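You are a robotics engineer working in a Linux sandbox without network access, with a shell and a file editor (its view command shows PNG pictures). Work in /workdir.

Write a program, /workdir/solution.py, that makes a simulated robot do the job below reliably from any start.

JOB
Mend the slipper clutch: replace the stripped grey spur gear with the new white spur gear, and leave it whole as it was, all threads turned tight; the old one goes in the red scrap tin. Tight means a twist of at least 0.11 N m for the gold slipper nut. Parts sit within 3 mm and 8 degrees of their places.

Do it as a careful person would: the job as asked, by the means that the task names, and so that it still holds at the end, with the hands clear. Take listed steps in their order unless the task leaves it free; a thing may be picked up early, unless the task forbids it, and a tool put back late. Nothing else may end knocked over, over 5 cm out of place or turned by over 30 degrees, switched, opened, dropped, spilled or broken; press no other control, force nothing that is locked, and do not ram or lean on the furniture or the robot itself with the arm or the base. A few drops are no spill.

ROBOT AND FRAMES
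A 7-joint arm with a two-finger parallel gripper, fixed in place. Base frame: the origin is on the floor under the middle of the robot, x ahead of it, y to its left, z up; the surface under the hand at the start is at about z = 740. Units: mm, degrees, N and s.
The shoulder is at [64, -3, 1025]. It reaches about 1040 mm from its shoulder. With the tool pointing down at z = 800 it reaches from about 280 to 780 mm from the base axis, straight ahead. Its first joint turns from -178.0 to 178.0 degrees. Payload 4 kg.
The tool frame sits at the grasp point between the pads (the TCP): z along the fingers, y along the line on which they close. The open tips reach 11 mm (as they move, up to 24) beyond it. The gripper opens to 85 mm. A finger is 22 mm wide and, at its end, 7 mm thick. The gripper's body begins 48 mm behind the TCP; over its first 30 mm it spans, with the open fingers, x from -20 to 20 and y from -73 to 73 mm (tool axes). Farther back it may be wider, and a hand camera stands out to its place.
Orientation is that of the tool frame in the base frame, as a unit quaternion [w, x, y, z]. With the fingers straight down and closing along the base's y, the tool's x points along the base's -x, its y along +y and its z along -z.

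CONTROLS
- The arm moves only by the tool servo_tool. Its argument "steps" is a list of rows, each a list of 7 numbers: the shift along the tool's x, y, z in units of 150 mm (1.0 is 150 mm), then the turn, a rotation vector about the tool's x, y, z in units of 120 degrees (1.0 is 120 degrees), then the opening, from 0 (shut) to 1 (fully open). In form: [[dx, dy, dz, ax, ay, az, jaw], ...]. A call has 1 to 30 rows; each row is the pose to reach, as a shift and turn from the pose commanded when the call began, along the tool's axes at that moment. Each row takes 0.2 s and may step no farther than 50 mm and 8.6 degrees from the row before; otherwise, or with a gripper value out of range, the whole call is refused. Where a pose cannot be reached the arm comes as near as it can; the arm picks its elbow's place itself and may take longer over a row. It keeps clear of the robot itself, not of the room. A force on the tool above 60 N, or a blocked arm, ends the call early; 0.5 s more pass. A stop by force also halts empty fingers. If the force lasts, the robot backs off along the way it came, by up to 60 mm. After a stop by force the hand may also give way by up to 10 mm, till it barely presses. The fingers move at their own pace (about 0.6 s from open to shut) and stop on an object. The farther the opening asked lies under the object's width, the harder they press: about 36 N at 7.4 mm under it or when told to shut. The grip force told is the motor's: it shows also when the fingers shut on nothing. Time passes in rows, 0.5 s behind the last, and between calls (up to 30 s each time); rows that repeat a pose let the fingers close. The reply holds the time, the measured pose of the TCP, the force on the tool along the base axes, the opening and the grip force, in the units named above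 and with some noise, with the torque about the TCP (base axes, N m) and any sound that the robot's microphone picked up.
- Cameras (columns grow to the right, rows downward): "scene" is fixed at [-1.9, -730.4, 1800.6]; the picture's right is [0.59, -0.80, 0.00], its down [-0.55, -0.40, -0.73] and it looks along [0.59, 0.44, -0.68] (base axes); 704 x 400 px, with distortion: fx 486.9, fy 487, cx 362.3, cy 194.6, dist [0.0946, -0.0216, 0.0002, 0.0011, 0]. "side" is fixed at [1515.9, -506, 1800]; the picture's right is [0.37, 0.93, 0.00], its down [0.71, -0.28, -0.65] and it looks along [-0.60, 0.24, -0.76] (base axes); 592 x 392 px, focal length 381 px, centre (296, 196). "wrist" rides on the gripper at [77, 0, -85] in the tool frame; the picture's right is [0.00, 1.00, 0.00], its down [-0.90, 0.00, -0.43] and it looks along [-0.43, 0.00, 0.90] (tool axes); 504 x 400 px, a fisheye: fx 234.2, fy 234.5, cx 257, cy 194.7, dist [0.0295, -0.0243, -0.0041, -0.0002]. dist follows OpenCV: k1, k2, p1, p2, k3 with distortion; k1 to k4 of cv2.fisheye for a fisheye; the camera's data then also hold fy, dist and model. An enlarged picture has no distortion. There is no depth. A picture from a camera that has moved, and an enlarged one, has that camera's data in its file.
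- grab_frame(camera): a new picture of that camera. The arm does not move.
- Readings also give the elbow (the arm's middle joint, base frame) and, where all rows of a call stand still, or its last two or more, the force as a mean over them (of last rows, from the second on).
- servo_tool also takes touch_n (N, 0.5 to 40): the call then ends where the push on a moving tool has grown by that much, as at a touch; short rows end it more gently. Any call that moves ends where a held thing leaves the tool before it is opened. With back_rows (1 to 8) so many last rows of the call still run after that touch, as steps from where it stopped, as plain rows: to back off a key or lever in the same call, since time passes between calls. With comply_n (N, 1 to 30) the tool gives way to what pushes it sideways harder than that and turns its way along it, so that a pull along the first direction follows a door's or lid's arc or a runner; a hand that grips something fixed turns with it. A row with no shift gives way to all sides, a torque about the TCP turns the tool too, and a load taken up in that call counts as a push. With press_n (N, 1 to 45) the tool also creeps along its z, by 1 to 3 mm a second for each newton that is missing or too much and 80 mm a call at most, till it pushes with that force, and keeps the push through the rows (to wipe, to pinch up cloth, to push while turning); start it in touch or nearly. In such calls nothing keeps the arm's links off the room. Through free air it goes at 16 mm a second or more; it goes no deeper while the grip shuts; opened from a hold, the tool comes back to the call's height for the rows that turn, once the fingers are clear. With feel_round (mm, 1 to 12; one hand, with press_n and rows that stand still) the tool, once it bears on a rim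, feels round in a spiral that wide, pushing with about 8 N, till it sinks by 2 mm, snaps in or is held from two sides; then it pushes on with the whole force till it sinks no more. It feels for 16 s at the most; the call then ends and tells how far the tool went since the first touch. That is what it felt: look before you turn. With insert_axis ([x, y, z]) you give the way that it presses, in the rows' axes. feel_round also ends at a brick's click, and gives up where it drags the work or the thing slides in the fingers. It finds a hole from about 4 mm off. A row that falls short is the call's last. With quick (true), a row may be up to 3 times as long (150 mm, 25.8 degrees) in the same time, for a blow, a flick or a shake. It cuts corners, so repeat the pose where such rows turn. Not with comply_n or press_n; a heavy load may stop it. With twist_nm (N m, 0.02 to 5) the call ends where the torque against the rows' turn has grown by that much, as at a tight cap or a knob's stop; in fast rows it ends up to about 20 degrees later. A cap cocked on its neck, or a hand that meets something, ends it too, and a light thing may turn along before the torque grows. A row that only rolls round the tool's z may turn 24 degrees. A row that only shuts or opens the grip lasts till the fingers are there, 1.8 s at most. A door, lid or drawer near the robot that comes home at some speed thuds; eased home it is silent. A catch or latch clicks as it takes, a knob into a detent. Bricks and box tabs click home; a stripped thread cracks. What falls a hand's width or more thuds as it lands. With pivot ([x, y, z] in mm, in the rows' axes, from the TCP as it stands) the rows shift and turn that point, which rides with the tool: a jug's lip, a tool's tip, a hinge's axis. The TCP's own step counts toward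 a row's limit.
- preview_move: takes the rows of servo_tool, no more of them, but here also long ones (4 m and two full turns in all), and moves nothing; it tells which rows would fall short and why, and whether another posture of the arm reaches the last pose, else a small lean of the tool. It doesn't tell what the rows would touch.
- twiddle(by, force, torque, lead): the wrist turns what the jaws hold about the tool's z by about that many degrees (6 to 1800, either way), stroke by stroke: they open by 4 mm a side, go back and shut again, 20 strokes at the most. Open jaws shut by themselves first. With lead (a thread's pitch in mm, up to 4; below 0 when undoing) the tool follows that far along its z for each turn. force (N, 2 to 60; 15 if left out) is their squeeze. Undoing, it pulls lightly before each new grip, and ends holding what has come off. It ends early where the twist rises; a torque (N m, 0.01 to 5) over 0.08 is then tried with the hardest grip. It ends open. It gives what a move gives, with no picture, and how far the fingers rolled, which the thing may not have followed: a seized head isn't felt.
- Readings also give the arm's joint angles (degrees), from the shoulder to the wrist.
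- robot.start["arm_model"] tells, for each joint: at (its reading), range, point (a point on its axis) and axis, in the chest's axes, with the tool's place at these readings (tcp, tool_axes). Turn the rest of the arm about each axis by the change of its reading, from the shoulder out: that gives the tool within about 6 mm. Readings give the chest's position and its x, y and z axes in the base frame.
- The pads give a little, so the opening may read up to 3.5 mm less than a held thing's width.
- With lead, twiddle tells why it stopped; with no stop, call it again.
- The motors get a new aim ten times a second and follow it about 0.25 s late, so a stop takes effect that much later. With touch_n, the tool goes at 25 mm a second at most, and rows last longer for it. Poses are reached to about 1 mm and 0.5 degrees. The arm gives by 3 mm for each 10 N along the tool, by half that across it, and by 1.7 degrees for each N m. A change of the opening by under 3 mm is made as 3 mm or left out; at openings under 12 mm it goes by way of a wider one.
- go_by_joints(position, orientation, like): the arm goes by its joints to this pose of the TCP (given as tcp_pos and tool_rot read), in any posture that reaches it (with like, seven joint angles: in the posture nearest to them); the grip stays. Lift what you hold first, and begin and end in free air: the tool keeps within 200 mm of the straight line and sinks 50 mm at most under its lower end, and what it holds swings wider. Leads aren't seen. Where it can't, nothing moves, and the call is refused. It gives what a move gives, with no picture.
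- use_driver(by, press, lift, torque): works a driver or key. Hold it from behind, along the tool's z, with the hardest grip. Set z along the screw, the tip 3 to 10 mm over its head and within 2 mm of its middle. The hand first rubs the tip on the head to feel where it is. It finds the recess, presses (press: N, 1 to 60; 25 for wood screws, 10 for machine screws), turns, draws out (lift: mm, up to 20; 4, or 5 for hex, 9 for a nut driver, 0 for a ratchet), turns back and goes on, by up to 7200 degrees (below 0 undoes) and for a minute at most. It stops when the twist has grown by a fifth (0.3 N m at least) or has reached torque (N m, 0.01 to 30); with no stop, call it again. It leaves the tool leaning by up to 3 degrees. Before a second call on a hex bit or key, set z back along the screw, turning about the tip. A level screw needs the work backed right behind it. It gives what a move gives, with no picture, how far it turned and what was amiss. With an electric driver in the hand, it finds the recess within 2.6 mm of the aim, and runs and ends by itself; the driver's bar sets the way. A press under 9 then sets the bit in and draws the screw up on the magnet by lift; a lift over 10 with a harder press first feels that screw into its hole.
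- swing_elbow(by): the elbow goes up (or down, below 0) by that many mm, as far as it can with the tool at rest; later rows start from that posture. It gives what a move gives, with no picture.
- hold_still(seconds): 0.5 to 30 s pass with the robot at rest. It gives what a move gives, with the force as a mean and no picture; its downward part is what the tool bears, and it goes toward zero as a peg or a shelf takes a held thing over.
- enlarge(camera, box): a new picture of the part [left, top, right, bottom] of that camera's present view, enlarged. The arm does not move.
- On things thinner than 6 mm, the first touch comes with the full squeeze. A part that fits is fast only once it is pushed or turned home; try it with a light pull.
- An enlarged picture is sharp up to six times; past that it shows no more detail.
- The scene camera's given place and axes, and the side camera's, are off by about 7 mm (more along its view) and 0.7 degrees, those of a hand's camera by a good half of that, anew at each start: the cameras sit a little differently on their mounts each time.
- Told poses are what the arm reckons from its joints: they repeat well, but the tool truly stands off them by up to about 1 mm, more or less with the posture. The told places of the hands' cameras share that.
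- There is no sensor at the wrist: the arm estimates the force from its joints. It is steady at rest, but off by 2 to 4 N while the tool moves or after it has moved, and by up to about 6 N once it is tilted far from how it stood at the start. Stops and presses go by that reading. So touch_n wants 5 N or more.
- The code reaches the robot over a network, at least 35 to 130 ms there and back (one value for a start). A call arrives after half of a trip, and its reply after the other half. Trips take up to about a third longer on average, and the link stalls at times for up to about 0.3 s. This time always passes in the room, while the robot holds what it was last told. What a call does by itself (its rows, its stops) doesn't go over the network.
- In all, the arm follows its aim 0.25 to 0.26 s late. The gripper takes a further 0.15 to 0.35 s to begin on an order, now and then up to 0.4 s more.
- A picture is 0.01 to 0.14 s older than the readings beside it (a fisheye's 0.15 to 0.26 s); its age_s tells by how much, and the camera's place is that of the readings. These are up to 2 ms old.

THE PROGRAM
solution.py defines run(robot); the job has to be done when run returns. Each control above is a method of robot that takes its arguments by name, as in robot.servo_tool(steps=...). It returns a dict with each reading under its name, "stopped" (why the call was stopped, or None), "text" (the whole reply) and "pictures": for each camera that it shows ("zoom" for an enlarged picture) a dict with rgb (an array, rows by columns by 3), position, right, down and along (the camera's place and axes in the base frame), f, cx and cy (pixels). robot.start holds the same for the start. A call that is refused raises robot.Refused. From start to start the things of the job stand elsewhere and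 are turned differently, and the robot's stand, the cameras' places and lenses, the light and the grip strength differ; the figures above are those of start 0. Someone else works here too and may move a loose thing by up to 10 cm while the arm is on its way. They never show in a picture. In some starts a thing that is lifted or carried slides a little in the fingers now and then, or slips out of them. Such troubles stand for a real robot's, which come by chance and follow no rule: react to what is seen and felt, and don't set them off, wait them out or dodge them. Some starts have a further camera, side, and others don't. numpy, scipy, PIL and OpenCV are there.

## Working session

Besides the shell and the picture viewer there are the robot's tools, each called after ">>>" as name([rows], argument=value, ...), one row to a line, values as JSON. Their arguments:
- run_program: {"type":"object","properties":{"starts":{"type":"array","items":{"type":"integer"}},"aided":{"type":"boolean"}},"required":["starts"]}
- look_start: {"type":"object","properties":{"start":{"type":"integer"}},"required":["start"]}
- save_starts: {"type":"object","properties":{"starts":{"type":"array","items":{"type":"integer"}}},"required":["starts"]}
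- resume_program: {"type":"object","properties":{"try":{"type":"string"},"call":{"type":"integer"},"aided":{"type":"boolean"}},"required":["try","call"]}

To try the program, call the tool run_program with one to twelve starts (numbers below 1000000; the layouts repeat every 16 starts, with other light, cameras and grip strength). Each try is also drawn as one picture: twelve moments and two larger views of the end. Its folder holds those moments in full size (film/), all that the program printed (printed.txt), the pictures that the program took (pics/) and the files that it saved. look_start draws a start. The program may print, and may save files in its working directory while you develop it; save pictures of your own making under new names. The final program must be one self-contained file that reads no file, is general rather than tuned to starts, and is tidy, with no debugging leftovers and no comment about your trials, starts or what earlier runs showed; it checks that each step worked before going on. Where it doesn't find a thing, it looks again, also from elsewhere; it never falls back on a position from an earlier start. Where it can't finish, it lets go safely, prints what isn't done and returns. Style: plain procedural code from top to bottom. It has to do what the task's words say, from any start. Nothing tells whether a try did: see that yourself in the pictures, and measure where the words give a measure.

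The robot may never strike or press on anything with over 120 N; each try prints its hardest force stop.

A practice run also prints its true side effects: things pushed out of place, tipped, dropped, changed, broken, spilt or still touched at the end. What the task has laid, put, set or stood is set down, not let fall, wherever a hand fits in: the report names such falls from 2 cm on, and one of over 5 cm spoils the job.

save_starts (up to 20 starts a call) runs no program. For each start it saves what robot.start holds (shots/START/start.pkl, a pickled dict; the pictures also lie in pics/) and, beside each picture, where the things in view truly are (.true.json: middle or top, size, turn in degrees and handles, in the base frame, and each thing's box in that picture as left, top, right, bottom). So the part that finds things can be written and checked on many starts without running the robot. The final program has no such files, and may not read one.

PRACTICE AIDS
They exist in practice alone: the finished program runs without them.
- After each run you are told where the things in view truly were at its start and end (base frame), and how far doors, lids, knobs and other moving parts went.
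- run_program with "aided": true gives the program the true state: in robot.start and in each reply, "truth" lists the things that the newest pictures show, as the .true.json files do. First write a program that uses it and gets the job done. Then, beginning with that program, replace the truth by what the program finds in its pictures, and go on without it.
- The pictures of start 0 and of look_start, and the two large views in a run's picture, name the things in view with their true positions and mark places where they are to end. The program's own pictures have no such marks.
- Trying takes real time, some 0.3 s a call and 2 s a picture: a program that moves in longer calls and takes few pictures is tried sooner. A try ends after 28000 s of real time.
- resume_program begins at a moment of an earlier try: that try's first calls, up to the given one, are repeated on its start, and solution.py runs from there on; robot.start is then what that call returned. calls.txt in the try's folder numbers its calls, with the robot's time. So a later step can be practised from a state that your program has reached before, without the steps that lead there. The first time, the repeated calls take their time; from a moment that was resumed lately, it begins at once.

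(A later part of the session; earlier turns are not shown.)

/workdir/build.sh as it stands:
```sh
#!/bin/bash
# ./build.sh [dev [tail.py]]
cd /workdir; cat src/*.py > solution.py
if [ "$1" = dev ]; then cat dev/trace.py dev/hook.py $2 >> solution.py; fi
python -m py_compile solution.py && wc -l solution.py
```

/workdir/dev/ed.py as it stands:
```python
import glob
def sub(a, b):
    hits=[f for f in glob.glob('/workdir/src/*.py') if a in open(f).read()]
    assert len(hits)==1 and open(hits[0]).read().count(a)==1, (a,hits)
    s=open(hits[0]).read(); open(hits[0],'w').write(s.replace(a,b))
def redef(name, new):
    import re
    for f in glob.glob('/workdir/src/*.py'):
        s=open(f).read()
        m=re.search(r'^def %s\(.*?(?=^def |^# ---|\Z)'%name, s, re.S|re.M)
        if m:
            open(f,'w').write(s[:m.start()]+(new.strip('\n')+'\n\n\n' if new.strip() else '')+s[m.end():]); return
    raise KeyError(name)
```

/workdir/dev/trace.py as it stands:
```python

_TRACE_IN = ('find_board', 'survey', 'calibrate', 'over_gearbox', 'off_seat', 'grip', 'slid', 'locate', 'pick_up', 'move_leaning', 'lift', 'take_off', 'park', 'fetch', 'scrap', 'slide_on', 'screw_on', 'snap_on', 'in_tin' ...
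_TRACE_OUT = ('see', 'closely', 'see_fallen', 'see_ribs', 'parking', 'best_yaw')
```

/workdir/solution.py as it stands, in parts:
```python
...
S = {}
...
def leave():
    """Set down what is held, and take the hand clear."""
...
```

```bash
cd /workdir && cat src/50_find.py src/60_room.py
```

```text
# ---------------------------------------------------------------- finding things

def find_board():
    """Find the blue board in the pictures at hand, go over it and make sure from there."""
    robot = S['robot']
    for attempt in range(2):
        for camera in ('wrist', 'scene', 'side'):
            if camera not in robot.start['pictures']:
                continue
            pic = (robot.grab_frame(camera=camera) if attempt else robot.start)['pictures'][camera]
            board, contrast = match(pic, tone(pic, 'board'), 'board', [250, 0, BOARD_Z, 0], 800, 8, 200, 40, np.arange(-90, 90, 5))
            if contrast < 0.3:
                continue
            if spin(S['axis'] - board[:2], -board[3])[1] > 0:
                board[3] += 180
            xy = within_reach(beside(board, -150, -20), 600)
            x, y, z, w = Rotation.from_matrix(pointing_down(board[3])).as_quat().tolist()
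            like = [bearing(xy), 30, 0, 80, 0, 70, float(wrap(board[3] - bearing(xy)))]
            try:
                note(robot.go_by_joints(position=[*xy.tolist(), SURVEY_Z + 40], orientation=[w, x, y, z], like=like))
            except robot.Refused:
                travel(xy, board[3], max(S['aim'][2], SURVEY_Z + 40))
            S['yaw'] = board[3]
            if measure_board(board):
                return
            rise(SURVEY_Z + 40)
    raise RuntimeError('the blue board is not found')


def measure_board(guess):
    travel(within_reach(beside(guess, -110, 0), 610), guess[3], SURVEY_Z)
    board = see_board(wide_look(), guess)
    if board is not None:
        S['board'] = board
    return board is not None


def level(name, xy):
    """The height of what a loose part at xy stands on."""
    x, y = seen_from(S['gearbox'], xy)
    if abs(x - 7) < 43 and abs(y) < 31:
        return max([MOUNT_Z + 2] + [part['seat'] + part['height'] for part in PARTS.values()
                                    if MOUNT_Z < part['seat'] < PARTS[name]['seat'] and part['radius'] > np.hypot(x, y)])
    if abs(x) < 65 and abs(y) < 45:
        return BASE_Z
    x, y = seen_from(S['board'], xy)
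    if apart((x, y), BOSS) < 11:
        return BOSS_Z
    return BOARD_Z if abs(y) < 110 and (abs(x) < 240 or x < -270) else TABLE_Z


def see(name, pic, guess, reach):
    """A thing's place in a picture, within reach of a guess; or None."""
    if name == 'gearbox':
        heights = (0,) if S['mount'].any() else (-12, -6, 0, 6, 12, 18)
        place, contrast = max((closely(pic, 'red', 'mount', guess + [0, 0, up, 0], reach, 5, 3, np.arange(-12, 13, 3)) for up in heights),
                              key=lambda found: found[1])
        covered = sample(pic, tone(pic, 'red'), grid(place, 0, 0, 12, 12, place[2])).mean() < 0.3
        return np.r_[place[:2], MOUNT_Z, place[3]] if contrast > 0.35 and covered else None
    if name == 'tin':
        place, contrast = closely(pic, 'red', 'tin', guess, reach, 14, 6, np.arange(-90, 90, 6), res=0.5)
        return place if contrast > 0.6 else None
    if name == 'cover':
        return see_lettering(pic, guess, reach)
    if 'gear' in name:
        found = see_pads(name, pic, guess, reach)
        return None if found is None else found[0]
    place, contrast = closely(pic, PARTS[name]['colour'], name, guess, reach, 2 if name == 'spring' else 14, 3)
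    return place if contrast > (0.25 if name == 'plate' else 0.52) else None


def likely_pixels(name, pic):
    """Where a thing may show in a picture: the gearbox mid-board, a loose thing around it, clear of the fingers."""
    def hull(*points):
        return cv2.convexHull(project(pic, np.vstack(points)).astype(np.int32))

    mask = np.zeros(pic['rgb'].shape[:2], np.uint8)
    if name == 'gearbox':
        return cv2.fillConvexPoly(mask, hull(grid(S['board'], 0, 0, 130, 110, MOUNT_Z)), 1)
    area = (0, -35, 265, 170) if name in ('nut', 'spring') else (-50, -10, 340, 210)
    cv2.fillConvexPoly(mask, hull(grid(S['board'], *area, BOARD_Z)), 1)
    mask[int(project(pic, S['tcp'] + S['tool'] @ [11, 0, 22])[1]):] = 0
    return cv2.fillConvexPoly(mask, hull(grid(S['gearbox'], 8, 0, 48, 36, MOUNT_Z), grid(S['gearbox'], 0, 0, 17, 17, 868)), 0)


def survey(name, near=None):
    """Look for a thing: first over a point near which it should be, then from other sides, last on the gearbox. Or None."""
    board = S['board']
    shape, colour, radius, turns = {
        'gearbox': ('mount', 'red', 52, np.arange(-40, 41, 8)),
        'tin': ('tin', 'red', 60, np.arange(-90, 90, 10)),
        'cover': ('cover', 'black', 41, np.arange(-180, 180, 15)),
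    }.get(name) or (name, PARTS[name]['colour'], PARTS[name]['radius'], (0,))
    z = MOUNT_Z if name == 'gearbox' else BOARD_Z
    spots = [beside(board, x, y) for x, y in ((-110, 0), (0, -60), (-200, -70), (-130, 60), (110, -60), (60, 60), (-60, -140))]
    for xy, reach in ([] if near is None else [(near, 115)]) + [(spot, 200) for spot in spots]:
        travel(within_reach(xy, 610), board[3], SURVEY_Z)
        pic = wide_look()
        image = tone(pic, colour) * likely_pixels(name, pic)
        for _ in range(5):
            guess, contrast = match(pic, image, shape, [*xy[:2], z, board[3]], reach, 1.2, 5 if name == 'gearbox' else 40, 5, turns)
            if contrast < 0.28:
                break
            u, v = project(pic, guess[:3]).astype(int).tolist()
            cv2.circle(image, (u, v), int(0.8 * radius * pic['f'] / (pic['position'][2] - z)) + 3, 0.0, -1)
            guess[2] = level(name, guess) if name in PARTS else z
            place = see(name, look(guess, radius + 30, settle=False), guess, 15)
            if place is not None:
                return place
    if name not in PARTS or not over_gearbox():
        return None
    middle = np.r_[beside(S['gearbox'], 7, 0), MOUNT_Z + 8, S['gearbox'][3]]
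    return see(name, look(middle, 65, settle=False), middle, 45)


def find(name, near=None):
    S[name] = survey(name, near)
    if S[name] is None:
        raise RuntimeError(f'the {name} is not found')


def locate(name):
    """Measure a loose part's place from straight above; where it has gone from there, look for it. Gives the picture."""
    part, yaw = PARTS[name], S['board'][3]
    for _ in range(5):
        place = S[name]
        travel(within_reach(place[:2] - spin([CAMERA_OFFSET, 0], yaw), REACH - 10), yaw, max(TRAVEL_Z, place[2] + 90))
        pic = look(place + [0, 0, part['height'], 0], part['radius'] + 25)
        seen = see(name, pic, place, 15)
        if seen is None:
            find(name, place)
            continue
        S[name] = np.r_[seen[:2], level(name, seen), seen[3]]
        if np.linalg.norm(S[name][:3] - place[:3]) < 10:
            return pic
    raise RuntimeError(f'the {name} is not seen clearly')


def calibrate():
    """Measure how the hand's camera sits on its mount, from the new gear's pads seen from several sides."""
    for _ in range(3):
        find('new gear')
        gear = S['new gear']
        low = gear[2] + 60 if apart(gear, S['gearbox']) > 160 else TRAVEL_Z
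        views = []
        for x, y, z, turn in ((0, 0, TRAVEL_Z + 10, 0), (-40, 45, low + 50, 0), (0, 0, low, -70), (0, 0, low, 0), (0, 0, low, 110)):
            S['yaw'] = S['board'][3] + turn
            point = [*(gear[:2] + spin([x, y], S['board'][3])), z]
            move(point) if views else travel(point, S['yaw'], z)
            pic = look(gear, 42)
            found = see_pads('new gear', pic, gear, 25)
            if found is None:
                break
            gear[3] = found[0][3]
            if not views:
                gear = found[0]
            views.append((pic, project(pic, found[1])))
        else:
            top = gear[2] + PARTS['new gear']['height']
            fit = least_squares(mount_errors, np.r_[np.zeros(6), gear[:2], top, gear[3]], args=(views, top))
            if np.sqrt(np.mean(fit.fun ** 2)) < 3:
                S['mount'] = fit.x[:6]
                S['new gear'] = np.array([fit.x[6], fit.x[7], gear[2], fit.x[9]])
                return
    raise RuntimeError('the new gear is not seen clearly')


def mount_errors(values, views, top):
    """How far the pads lie from where a mount (6 values) and a gear (x, y, z, yaw) would put them, in usual errors."""
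    pads = np.c_[spin(circle(PAD_CIRCLE, corners=6), values[9]) + values[6:8], np.full(6, values[8])]
    errors = [values[:3] / 4, values[3:6] / 0.4, [(values[8] - top) / 0.5]]
    for pic, pixels in views:
        off = (project(corrected(pic, values[:6]), pads) - pixels) * np.linalg.norm(pads[0] - pic['position']) / pic['f']
        errors += [off.mean(0) / 0.15, (off - off.mean(0)).ravel() / 0.025]
    return np.concatenate(errors)


def over_gearbox(z=TRAVEL_Z + 10):
    """Bring the hand over the shaft and measure the gearbox's place from there. False if the arm was stopped."""
    for _ in range(4):
        box = S['gearbox']
        if not travel(box, box[3], z):
            return False
        place = see('gearbox', look(np.r_[beside(box, 12, 0), MOUNT_Z], 62), box, 25)
        if place is None:
            find('gearbox')
            continue
        S['gearbox'] = place
        if apart(place, box) < 8 and abs(wrap(place[3] - box[3])) < 5:
            return True
    raise RuntimeError('the gearbox is not seen clearly')


def on_shaft(name):
    """Where a part belongs."""
    box = S['gearbox']
    return np.array([box[0], box[1], PARTS[name]['seat'], box[3]])


def off_seat(name):
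    """How far from its place on the shaft a part is seen; one that sits high is seen off to the side."""
    over_gearbox()
    place = on_shaft(name)
    pic = look(place + [0, 0, PARTS[name]['height'], 0], 38, settle=False)
    if name == 'spring':
        seen, contrast = match(pic, 1 - tone(pic, 'purple'), name, place, 3, 0.2, 2, 2)
        seen = seen if contrast > 0.35 else None
    else:
        seen = see(name, pic, place, 10)
    return np.inf if seen is None else apart(seen, place)


# ---------------------------------------------------------------- room for the hand

def footprint(name):
    """A part's middle along its own x, and its half length and half width."""
    return (7, 34, 27) if name == 'cover' else (0, PARTS[name]['radius'], PARTS[name]['radius'])


def things_around(skip):
    """Points spread over the tops of all things but one."""
    points = [grid(S['board'], *box) for box in FIXTURES] + [grid(S['gearbox'], *box) for box in GEARBOX]
    if skip != 'tin':
        points.append(grid(S['tin'], 0, 0, 45, 40, 778))
    for name, part in PARTS.items():
        if name != skip and S.get(name) is not None:
            x, half_length, half_width = footprint(name)
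            points.append(grid(S[name], x, 0, half_length, half_width, S[name][2] + part['height']))
    return np.vstack(points)


def hand_boxes(name, lean):
    """The hand, open for a part, as boxes (x, half length, half width, bottom) from the middle of its fingertips."""
    half = opening_for(name) / 2
    fingers = [(0, 11, half + 9, -1.5), (0, 14, half + 24, 12), (0, 14, 62, 30)]
    knuckles = [(0, 20, 73, up) for up in (45, 70)]
    wrist = [(0, 46, 46, up) for up in range(95, 350, 30)]
    camera = [(75, 30, 38, up) for up in (85, 115)]
    c, s = np.cos(np.radians(lean)), np.sin(np.radians(lean))
    return [(x * c - (up + 15) * s, half_length * c + 15 * abs(s), half_width, up * c + x * s - (half_length - 11) * abs(s))
            for x, half_length, half_width, up in fingers + knuckles + (wrist if lean else wrist[:1]) + camera]


def clearance(points, place, yaw, boxes):
    """The least sideways distance from the points to boxes that stand over a place; below 0 where one lies inside."""
    x, y = spin(points[:, :2] - place[:2], -yaw).T
    least = 99.0
    for middle, half_length, half_width, bottom in boxes:
        high = points[:, 2] > place[2] + bottom
        if high.any():
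            gaps = np.array([abs(x[high] - middle) - half_length, abs(y[high]) - half_width])
            least = min(least, (np.hypot(*np.maximum(gaps, 0)) + np.minimum(gaps.max(0), 0)).min())
    return least


def opening_for(name):
    return PARTS[name]['width'] + 14


def tips_over(name, place):
    """Where the fingertips are when they grip a part at a place."""
    return np.r_[place[:2], max(place[2] + PARTS[name]['grip'] - FINGER_LENGTH, min(place[2], BOARD_Z + 4) - 1)]


def best_yaw(name, tips, yaws, lean=0.0, skip=None):
    """Of the yaws, in the order of liking, the first that leaves the hand good room around a part, or else the roomiest."""
    points = things_around(skip or name)
    points = points[np.linalg.norm(points[:, :2] - tips[:2], axis=1) > PARTS[name]['radius']]
    yaws = [yaw for yaw in yaws if abs(wrist_angle(tips, yaw)) < 165] or yaws
    return max(yaws, key=lambda yaw: min(clearance(points, tips, yaw, hand_boxes(name, lean)), 8))


def parking(name, lean=0.0):
    """The freest place for a part near the gearbox, on the board or just before it; its yaw is that of the hand.

    A leaning hand has its room out over the table's front edge.
    """
    board = S['board']
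    points = things_around(name)
    middle, half_length, half_width = footprint(name)
    boxes = hand_boxes(name, lean) + [(middle, half_length + 4, half_width + 4, min(FINGER_LENGTH - PARTS[name]['grip'], 0) - 1)]
    busy = [S['tin']] + ([] if S.get('new gear') is None else [S['new gear']])
    spots = [(x, y) for x in range(-200, 101, 6) for y in (*range(-90, 91, 6), -142)] + ([BOSS] if 'gear' in name else [])
    best, best_worth = None, -np.inf
    for x, y in spots:
        xy = beside(board, x, y)
        z, distance = level(name, xy), apart(xy, S['axis'])
        liking = (0.04 * min(*(apart(xy, other) for other in busy), 70 + half_length) - 0.02 * np.hypot(x, y)
                  - 0.03 * max(x, 0) - 0.02 * max(y, 0) - 0.05 * max(distance - 600, 0) - (8 if y < -110 else 0)
                  - sum(12 for other in S['blocked'] if apart(xy, other) < 30 + half_length))
        for turn in (np.sign(lean) * 90,) if lean else (0, -90, 90, 180):
            across = spin([[middle - half_length, half_width], [middle + half_length, -half_width]], turn)[:, 1] + y
            if (liking + 10 > best_worth and (abs(across).max() < 100 or abs(across + 142).max() < 20) and z <= BOSS_Z
                    and 340 < distance < REACH - 5 and abs(wrist_angle(xy, board[3] + turn)) < 160):
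                gap = clearance(points, tips_over(name, [*xy, z]), board[3] + turn, boxes)
                worth = liking + min(gap, 10) + 10 * min(gap - 2, 0) - 0.01 * abs(turn)
                if worth > best_worth:
                    best, best_worth = np.array([*xy, z, board[3] + turn]), worth
    if best is None:
        raise RuntimeError(f'there is no room for the {name}')
    return best
```

```bash
cd /workdir && cat src/70_job.py
```

```text
# ---------------------------------------------------------------- holding parts

def holding(name):
    return S['jaw'] == 0 and abs(S['reply']['finger_gap'] - PARTS[name]['width']) < 3.5


def carry_z(name):
    return max(TRAVEL_Z, SHAFT_TOP + 18 + PARTS[name]['grip'])


def tcp_over(tips, ahead=0.0):
    """Where the TCP has to be for the fingertips to come down to a point, which then lies that far ahead of their middle."""
    c, s = np.cos(np.radians(S['lean'])), np.sin(np.radians(S['lean']))
    return tips + [*spin([-ahead - FINGER_LENGTH * s, 0], S['yaw']), FINGER_LENGTH * c + 11 * abs(s)]


def grip(name, place, ahead=0.0):
    """Close the fingers on a part, and remember how it sits in them, as a place in the hand's axes."""
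    S['jaw'] = opening_for(name)
    point = tcp_over(tips_over(name, place), ahead)
    move(point + [0, 0, 28], step=25)
    for step in (5, 2):
        if S['tcp'][2] > point[2] + 2:
            move(point, step=step, touch_n=12)
    if S['tcp'][2] < point[2] + 5:
        set_fingers(0)
    if not holding(name):
        set_fingers(opening_for(name))
        return False
    S['held'] = np.array([seen_from([*S['tcp'], hand_yaw()], place)[0], 0, place[2] - S['tcp'][2], wrap(place[3] - hand_yaw())])
    S['gripped_at'] = S['held'][2]
    return True


def let_go(name, spare=9):
    set_fingers(PARTS[name]['width'] + spare)
    rise(S['tcp'][2] + 30, step=6)


def lift(name, z):
    """Lift the held part, unless the gearbox's weight comes with it. True if it is held at the end."""
    start = S['aim'].copy()
    rise(start[2] + 8, step=2)
    if S['reply']['wrist_force'][2] < -8 and apart(start, S['gearbox']) < 50:
        move(start, step=2)
        let_go(name)
    return holding(name) and rise(z, step=4) and holding(name)


def slid(name):
    """Measure how the held part sits now. Gives how far it has slid along the fingers: endless if it is gone.

    The camera looks in at a slant, so a part that has slid up or down is seen ahead of its place or behind it.
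    """
    if not holding(name):
        return np.inf
    hand, held = np.r_[S['tcp'], hand_yaw()], S['held']
    if name != 'spring':
        place = np.r_[beside(hand, held[0], 0), hand[2:] + held[2:]]
        pic = look(place + [0, 0, PARTS[name]['height'], 0], 36, settle=False)
        for up in (0, -7, 7, -14, 14):
            seen = see(name, pic, place + [0, 0, up, 0], 10)
            if seen is not None:
                eye, depth = seen_from(hand, pic['position'])[0], pic['position'][2] - seen[2] - PARTS[name]['height']
                held[2] += up + depth * (1 - (eye - held[0]) / (eye - seen_from(hand, seen)[0]))
                held[3] = wrap(seen[3] - hand[3])
                break
    return abs(held[2] - S['gripped_at'])


def tcp_for(place, floor):
    """Where the TCP has to be for the held part to be at a place, as far as a floor under the fingertips allows."""
    return np.r_[place[:2] - spin(S['held'][:2], S['yaw']), max(place[2] - S['held'][2], floor + FINGER_LENGTH - 2)]


def take_off(name):
    """Take a part off the shaft."""
    S['jaw'] = opening_for(name)
    if not (over_gearbox() and grip(name, on_shaft(name))):
        return False
    if name == 'nut':
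        if not any('come off' in twiddle(by=-1800, lead=-PITCH, force=30) for _ in range(4)):
            return False
        S['held'][0] = seen_from([*S['tcp'], hand_yaw()], S['gearbox'])[0]
    return lift(name, carry_z(name) - 10)


def pick_up(name, yaws):
    """Take a close look at a loose part that stands as it should, and pick it up."""
    part, place = PARTS[name], S[name]
    S['jaw'] = opening_for(name)
    if not (travel(place, best_yaw(name, tips_over(name, place), yaws)) and move([*place[:2], place[2] + part['grip'] + 45])):
        return False
    seen = see(name, look(place + [0, 0, part['height'] / 2, 0], part['radius'] + 25), place, 15)
    return seen is not None and apart(seen, place) < 6 and grip(name, seen) and lift(name, S['tcp'][2] + 16)


def move_leaning(name, yaws, first, second, ahead):
    """Grip a loose part with the hand at one lean and set it down with the hand at another, which tips it by as much."""
    place, goal = S[name], parking(name, second)
    S['jaw'] = opening_for(name)
    if (travel(place, best_yaw(name, tips_over(name, place), yaws, first), lean=first) and grip(name, place, ahead)
            and lift(name, S['tcp'][2] + 16) and travel(goal, goal[3], carry_z(name), second)):
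        point = tcp_over(tips_over(name, goal), ahead * np.cos(np.radians(second)))
        move(point + [0, 0, 35], step=20)
        move(point + [0, 0, 12], step=5, touch_n=12)
        feel_down(point - [0, 0, 2], 6)
        let_go(name, 14)
        S[name] = goal


def fetch(name):
    """Pick a loose part up. One that lies on its side or face is stood up first, and one that is far off brought near."""
    turns = np.array([0, 180, 25, -25, 155, -155, 45, -45, 135, -135, 65, -65, 115, -115, 90, -90])
    for _ in range(8):
        pic = locate(name)
        fallen = see_fallen(name, pic, S[name]) if name in SMALL else None
        place = S[name] = S[name] if fallen is None else fallen
        beyond = apart(place, S['axis']) - REACH
        if beyond > 100:
            raise RuntimeError(f'the {name} is out of reach')
        if beyond > 0:
            move_leaning(name, bearing(place) + turns[abs(turns) <= 45], 3 + beyond / 5, 3 + beyond / 5, -5)
        elif fallen is not None:
            move_leaning(name, place[3] + turns[abs(wrap(turns, 180)) <= 25], 0, LEAN_BACK, -5)
        elif name == 'plate' and not see_ribs(pic, place):
            if pick_up(name, place[3] + turns) and park(name, LEAN_OVER):
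                move_leaning(name, [S['board'][3] - 90], LEAN_OVER, LEAN_BACK, 8)
        elif pick_up(name, (S['board'] if 'gear' in name else place)[3] + turns):
            S[name] = None
            return True
        if holding(name):
            return False
        turns = np.roll(turns, -1)
    raise RuntimeError(f'the {name} cannot be picked up')


# ---------------------------------------------------------------- putting parts down

def park(name, room_to_lean=0.0):
    """Set the held part down on a free place of the board; where it meets something too early, on another one."""
    part = PARTS[name]
    for allowed in (10 if name == 'spring' else 5, 10, 20):
        place = parking(name, room_to_lean)
        if not (travel(place, place[3], carry_z(name)) and move(tcp_for(place, place[2]) + [0, 0, 55], step=25)):
            return False
        note(S['robot'].hold_still(seconds=0.5), adopt=False)
        if slid(name) == np.inf:
            return False
        point = tcp_for(place, place[2])
        move(point + [0, 0, 14], step=5, touch_n=12)
        if feel_down(point, 5) > allowed:
            slid(name)
        if not holding(name):
            return False
        if S['tcp'][2] <= tcp_for(place, place[2])[2] + allowed:
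            break
        S['blocked'].append(place)
    else:
        return False
    let_go(name)
    rise(S['tcp'][2] + 15)
    place[3] += S['held'][3]
    S[name] = see(name, look(place + [0, 0, part['height'] / 2, 0], part['radius'] + 25), place, 15)
    return S[name] is not None


def over_tin():
    """Bring the hand beside the tin, with the fingers along its length, and measure it. False if the arm was stopped."""
    for _ in range(4):
        tin = S['tin']
        yaws = tin[3] + 90 + np.array([0, 180, 20, -20, 160, 200, 35, -35, 145, 215])
        yaws = sorted(yaws, key=lambda yaw: abs(wrap(yaw - tin[3] - 90, 180)) + abs(wrap(yaw - S['board'][3])) / 20)
        yaw = best_yaw('old gear', tin + [0, 0, 2, 0], yaws, skip='tin')
        if not travel(tin[:2] - spin([45, 0], yaw), yaw):
            return False
        seen = see('tin', look(tin + [0, 0, 15, 0], 105), tin, 40)
        if seen is None:
            find('tin', tin)
            continue
        S['tin'] = seen
        if apart(seen, tin) < 10 and abs(wrap(seen[3] - tin[3], 180)) < 12:
            return True
    raise RuntimeError('the tin is not seen clearly')


def in_tin(name):
    if not over_tin():
        return False
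    floor = S['tin'] + [0, 0, 4, 0]
    return see(name, look(floor, 50, settle=False), floor, 22) is not None


def scrap(name):
    """Lay the held part in the tin."""
    if not over_tin() or slid(name) == np.inf:
        return False
    point = tcp_for(np.r_[S['tin'][:2], TABLE_Z + 4], TABLE_Z + 4)
    move(point + [0, 0, 70])
    move(point + [0, 0, 40], step=15)
    high = feel_down(point, 5, step=1.5)
    if high > 22 or not holding(name):
        return False
    let_go(name, 5)
    return in_tin(name)


def ready_over_shaft(name):
    """Bring the held part over the shaft. True if it still sits well in the fingers."""
    return over_gearbox(carry_z(name)) and slid(name) < 6


def slide_on(name):
    """Slide the held part down the shaft to its seat."""
    if not ready_over_shaft(name):
        return False
    place = on_shaft(name)
    if name == 'new gear':
        S['yaw'] = place[3] - wrap(S['held'][3], 60)
    point = tcp_for(place, MOUNT_Z + 4 if name == 'new gear' else place[2])
    move(point + [0, 0, SHAFT_TOP + 10 - place[2]], step=10)
    near_enough = 10 if name == 'spring' else 2
    for _ in range(3):
        if feel_down(point, 8, step=2) < near_enough or not holding(name):
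            break
        feel_round()
        point[:2] = S['tcp'][:2]
    if S['tcp'][2] > point[2] + max(near_enough, 5) or not holding(name):
        return False
    let_go(name)
    return off_seat(name) < 1.8


def screw_on(name):
    """Feel the held nut onto the shaft's tip and turn it till two goes running end at the twist asked for."""
    if not ready_over_shaft(name):
        return False
    tip = tcp_for(np.r_[S['gearbox'][:2], SHAFT_TOP], MOUNT_Z)
    move(tip + [0, 0, 7], step=10)
    feel_down(tip - [0, 0, 4], 5)
    if not (holding(name) and (feel_round() or S['tcp'][2] < tip[2] - 2.2) and holding(name)):
        return False
    tight = 0
    for _ in range(7):
        why = twiddle(by=1080, lead=PITCH, force=30, torque=TWIST)
        tight = tight + 1 if 'torque' in why else 0
        if tight == 2 or 'nothing' in why:
            break
    let_go(name)
    return tight == 2 and off_seat(name) < 1.4


def snap_on(name):
    """Set the held cover on its rim, and push on its top with shut fingers till it is heard to snap home."""
    if not ready_over_shaft(name):
        return False
    place = on_shaft(name)
    S.update(yaw=place[3] - S['held'][3], heard='')
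    point = tcp_for(place, MOUNT_Z)
    move(point + [0, 0, 48], step=10)
    move(point + [0, 0, 10], step=4, touch_n=8)
    if feel_down(point, 6) > 5 or not holding(name):
        return False
    let_go(name, 14)
    if off_seat(name) > 4:
        return False
    set_fingers(0)
    top = np.r_[beside(S['gearbox'], 3, 0), place[2] + PARTS[name]['height'] + FINGER_LENGTH]
    move(top + [0, 0, 8], step=10)
    feel_down(top, 5)
    for force in (30, 38, 45):
        if 'snap' not in S['heard']:
            servo([np.zeros(6)] * 12, press_n=force)
    move(S['aim'] + [0, 0, 35], step=10)
    S['jaw'] = opening_for(name)
    return off_seat(name) < 2 and 'snap' in S['heard']


# ---------------------------------------------------------------- the job

def bring(name, put):
    """Take a part up and put it where it has to go. After a miss, set it down afresh or find it, and try again.

    S[name] is the place where a part lies loose, and None while it is on the shaft or in the hand.
    """
    S['part'] = name
    for attempt in range(6):
        if attempt:
            near = S['tcp'].copy()
            if not (holding(name) and lift(name, carry_z(name)) and park(name)):
                if holding(name):
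                    continue
                set_fingers(opening_for(name))
                rise(carry_z(name), step=10)
                if put is scrap and in_tin(name):
                    return
                S[name] = None if off_seat(name) < 5 else survey(name, near)
        if (take_off(name) if S.get(name) is None else fetch(name)) and put(name):
            return
    raise RuntimeError(f'the {name} does not get to its place')


def get_bearings():
    find_board()
    find('gearbox')
    calibrate()
    measure_board(S['board'])
    find('gearbox')
    find('tin')


def leave():
    """Set down what is held, and take the hand clear."""
    name = S.get('part')
    try:
        if name and holding(name) and lift(name, carry_z(name)):
            park(name)
    except (RuntimeError, S['robot'].Refused) as trouble:
        print('Not set down on a free place:', trouble)
    if name and holding(name):
        feel_down(np.r_[S['aim'][:2], TABLE_Z + FINGER_LENGTH], 6, step=4)
        let_go(name)
    rise(TRAVEL_Z + 35, step=15)


def run(robot):
    S.clear()
    S.update(robot=robot, mount=np.zeros(6), jaw=85.0, lean=0.0, heard='', blocked=[],
             axis=np.array(robot.start['arm_model']['point'][0][:2]))
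    note(robot.start)
    S['yaw'] = hand_yaw()
    S['lens'] = dict(robot.start['pictures']['wrist'], tool=S['tool'], tcp=S['tcp'])
    steps = [('cover', park), ('nut', park), ('spring', park), ('plate', park), ('old gear', scrap),
             ('new gear', slide_on), ('plate', slide_on), ('spring', slide_on), ('nut', screw_on), ('cover', snap_on)]
    try:
        get_bearings()
        while steps:
            bring(*steps[0])
            del steps[0]
        if not in_tin('old gear'):
            find('old gear', S['tin'])
            bring('old gear', scrap)
        print('Done.')
    except (RuntimeError, robot.Refused) as trouble:
        print(f'Not done: {trouble}. Left to do:', ', '.join(f'{name} ({put.__name__})' for name, put in steps) or 'old gear (scrap)')
    leave()
```

```bash
cd /workdir && cp -r src src_v4 && python - <<'EOF'
import sys; sys.path.insert(0,'/workdir/dev')
from ed import *
sub("""    except (RuntimeError, S['robot'].Refused) as trouble:
        print('Not set down on a free place:', trouble)""","""    except Exception as trouble:
        print('Not set down on a free place:', trouble)""")
sub("""    except (RuntimeError, robot.Refused) as trouble:
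        print(f'Not done: {trouble}. Left to do:', ', '.join(f'{name} ({put.__name__})' for name, put in steps) or 'old gear (scrap)')
    leave()""","""    except Exception as trouble:
        print(f'Not done: {trouble}. Left to do:', ', '.join(f'{name} ({put.__name__})' for name, put in steps) or 'old gear (scrap)')
    try:
        leave()
    except robot.Refused as trouble:
        print('The hand is not clear:', trouble)""")
EOF
./build.sh && python - <<'EOF'
import ast,re
src=open('/workdir/solution.py').read()
t=ast.parse(src)
names=[]
for n in t.body:
    if isinstance(n,ast.FunctionDef): names.append(n.name)
    elif isinstance(n,ast.Assign):
        for x in ast.walk(n.targets[0]):
            if isinstance(x,ast.Name): names.append(x.id)
for n in names:
    c=len(re.findall(r'\b'+n+r'\b',src))
    if c<2: print('unused',n)
print(max(len(l) for l in src.splitlines()))
print([l for l in src.splitlines() if re.search(r'truth|open\(|debug|trial|start \d|imwrite|log\(',l)])
EOF
python -m pyflakes solution.py 2>&1 | head; tail -45 solution.py
```

```text
1131 solution.py
unused run
139
[]
python3.13: No module named pyflakes
    find('gearbox')
    calibrate()
    measure_board(S['board'])
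    find('gearbox')
    find('tin')


def leave():
    """Set down what is held, and take the hand clear."""
    name = S.get('part')
    try:
        if name and holding(name) and lift(name, carry_z(name)):
            park(name)
    except Exception as trouble:
        print('Not set down on a free place:', trouble)
    if name and holding(name):
        feel_down(np.r_[S['aim'][:2], TABLE_Z + FINGER_LENGTH], 6, step=4)
        let_go(name)
    rise(TRAVEL_Z + 35, step=15)


def run(robot):
    S.clear()
    S.update(robot=robot, mount=np.zeros(6), jaw=85.0, lean=0.0, heard='', blocked=[],
             axis=np.array(robot.start['arm_model']['point'][0][:2]))
    note(robot.start)
    S['yaw'] = hand_yaw()
    S['lens'] = dict(robot.start['pictures']['wrist'], tool=S['tool'], tcp=S['tcp'])
    steps = [('cover', park), ('nut', park), ('spring', park), ('plate', park), ('old gear', scrap),
             ('new gear', slide_on), ('plate', slide_on), ('spring', slide_on), ('nut', screw_on), ('cover', snap_on)]
    try:
        get_bearings()
        while steps:
            bring(*steps[0])
            del steps[0]
        if not in_tin('old gear'):
            find('old gear', S['tin'])
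            bring('old gear', scrap)
        print('Done.')
    except Exception as trouble:
        print(f'Not done: {trouble}. Left to do:', ', '.join(f'{name} ({put.__name__})' for name, put in steps) or 'old gear (scrap)')
    try:
        leave()
    except robot.Refused as trouble:
        print('The hand is not clear:', trouble)
```

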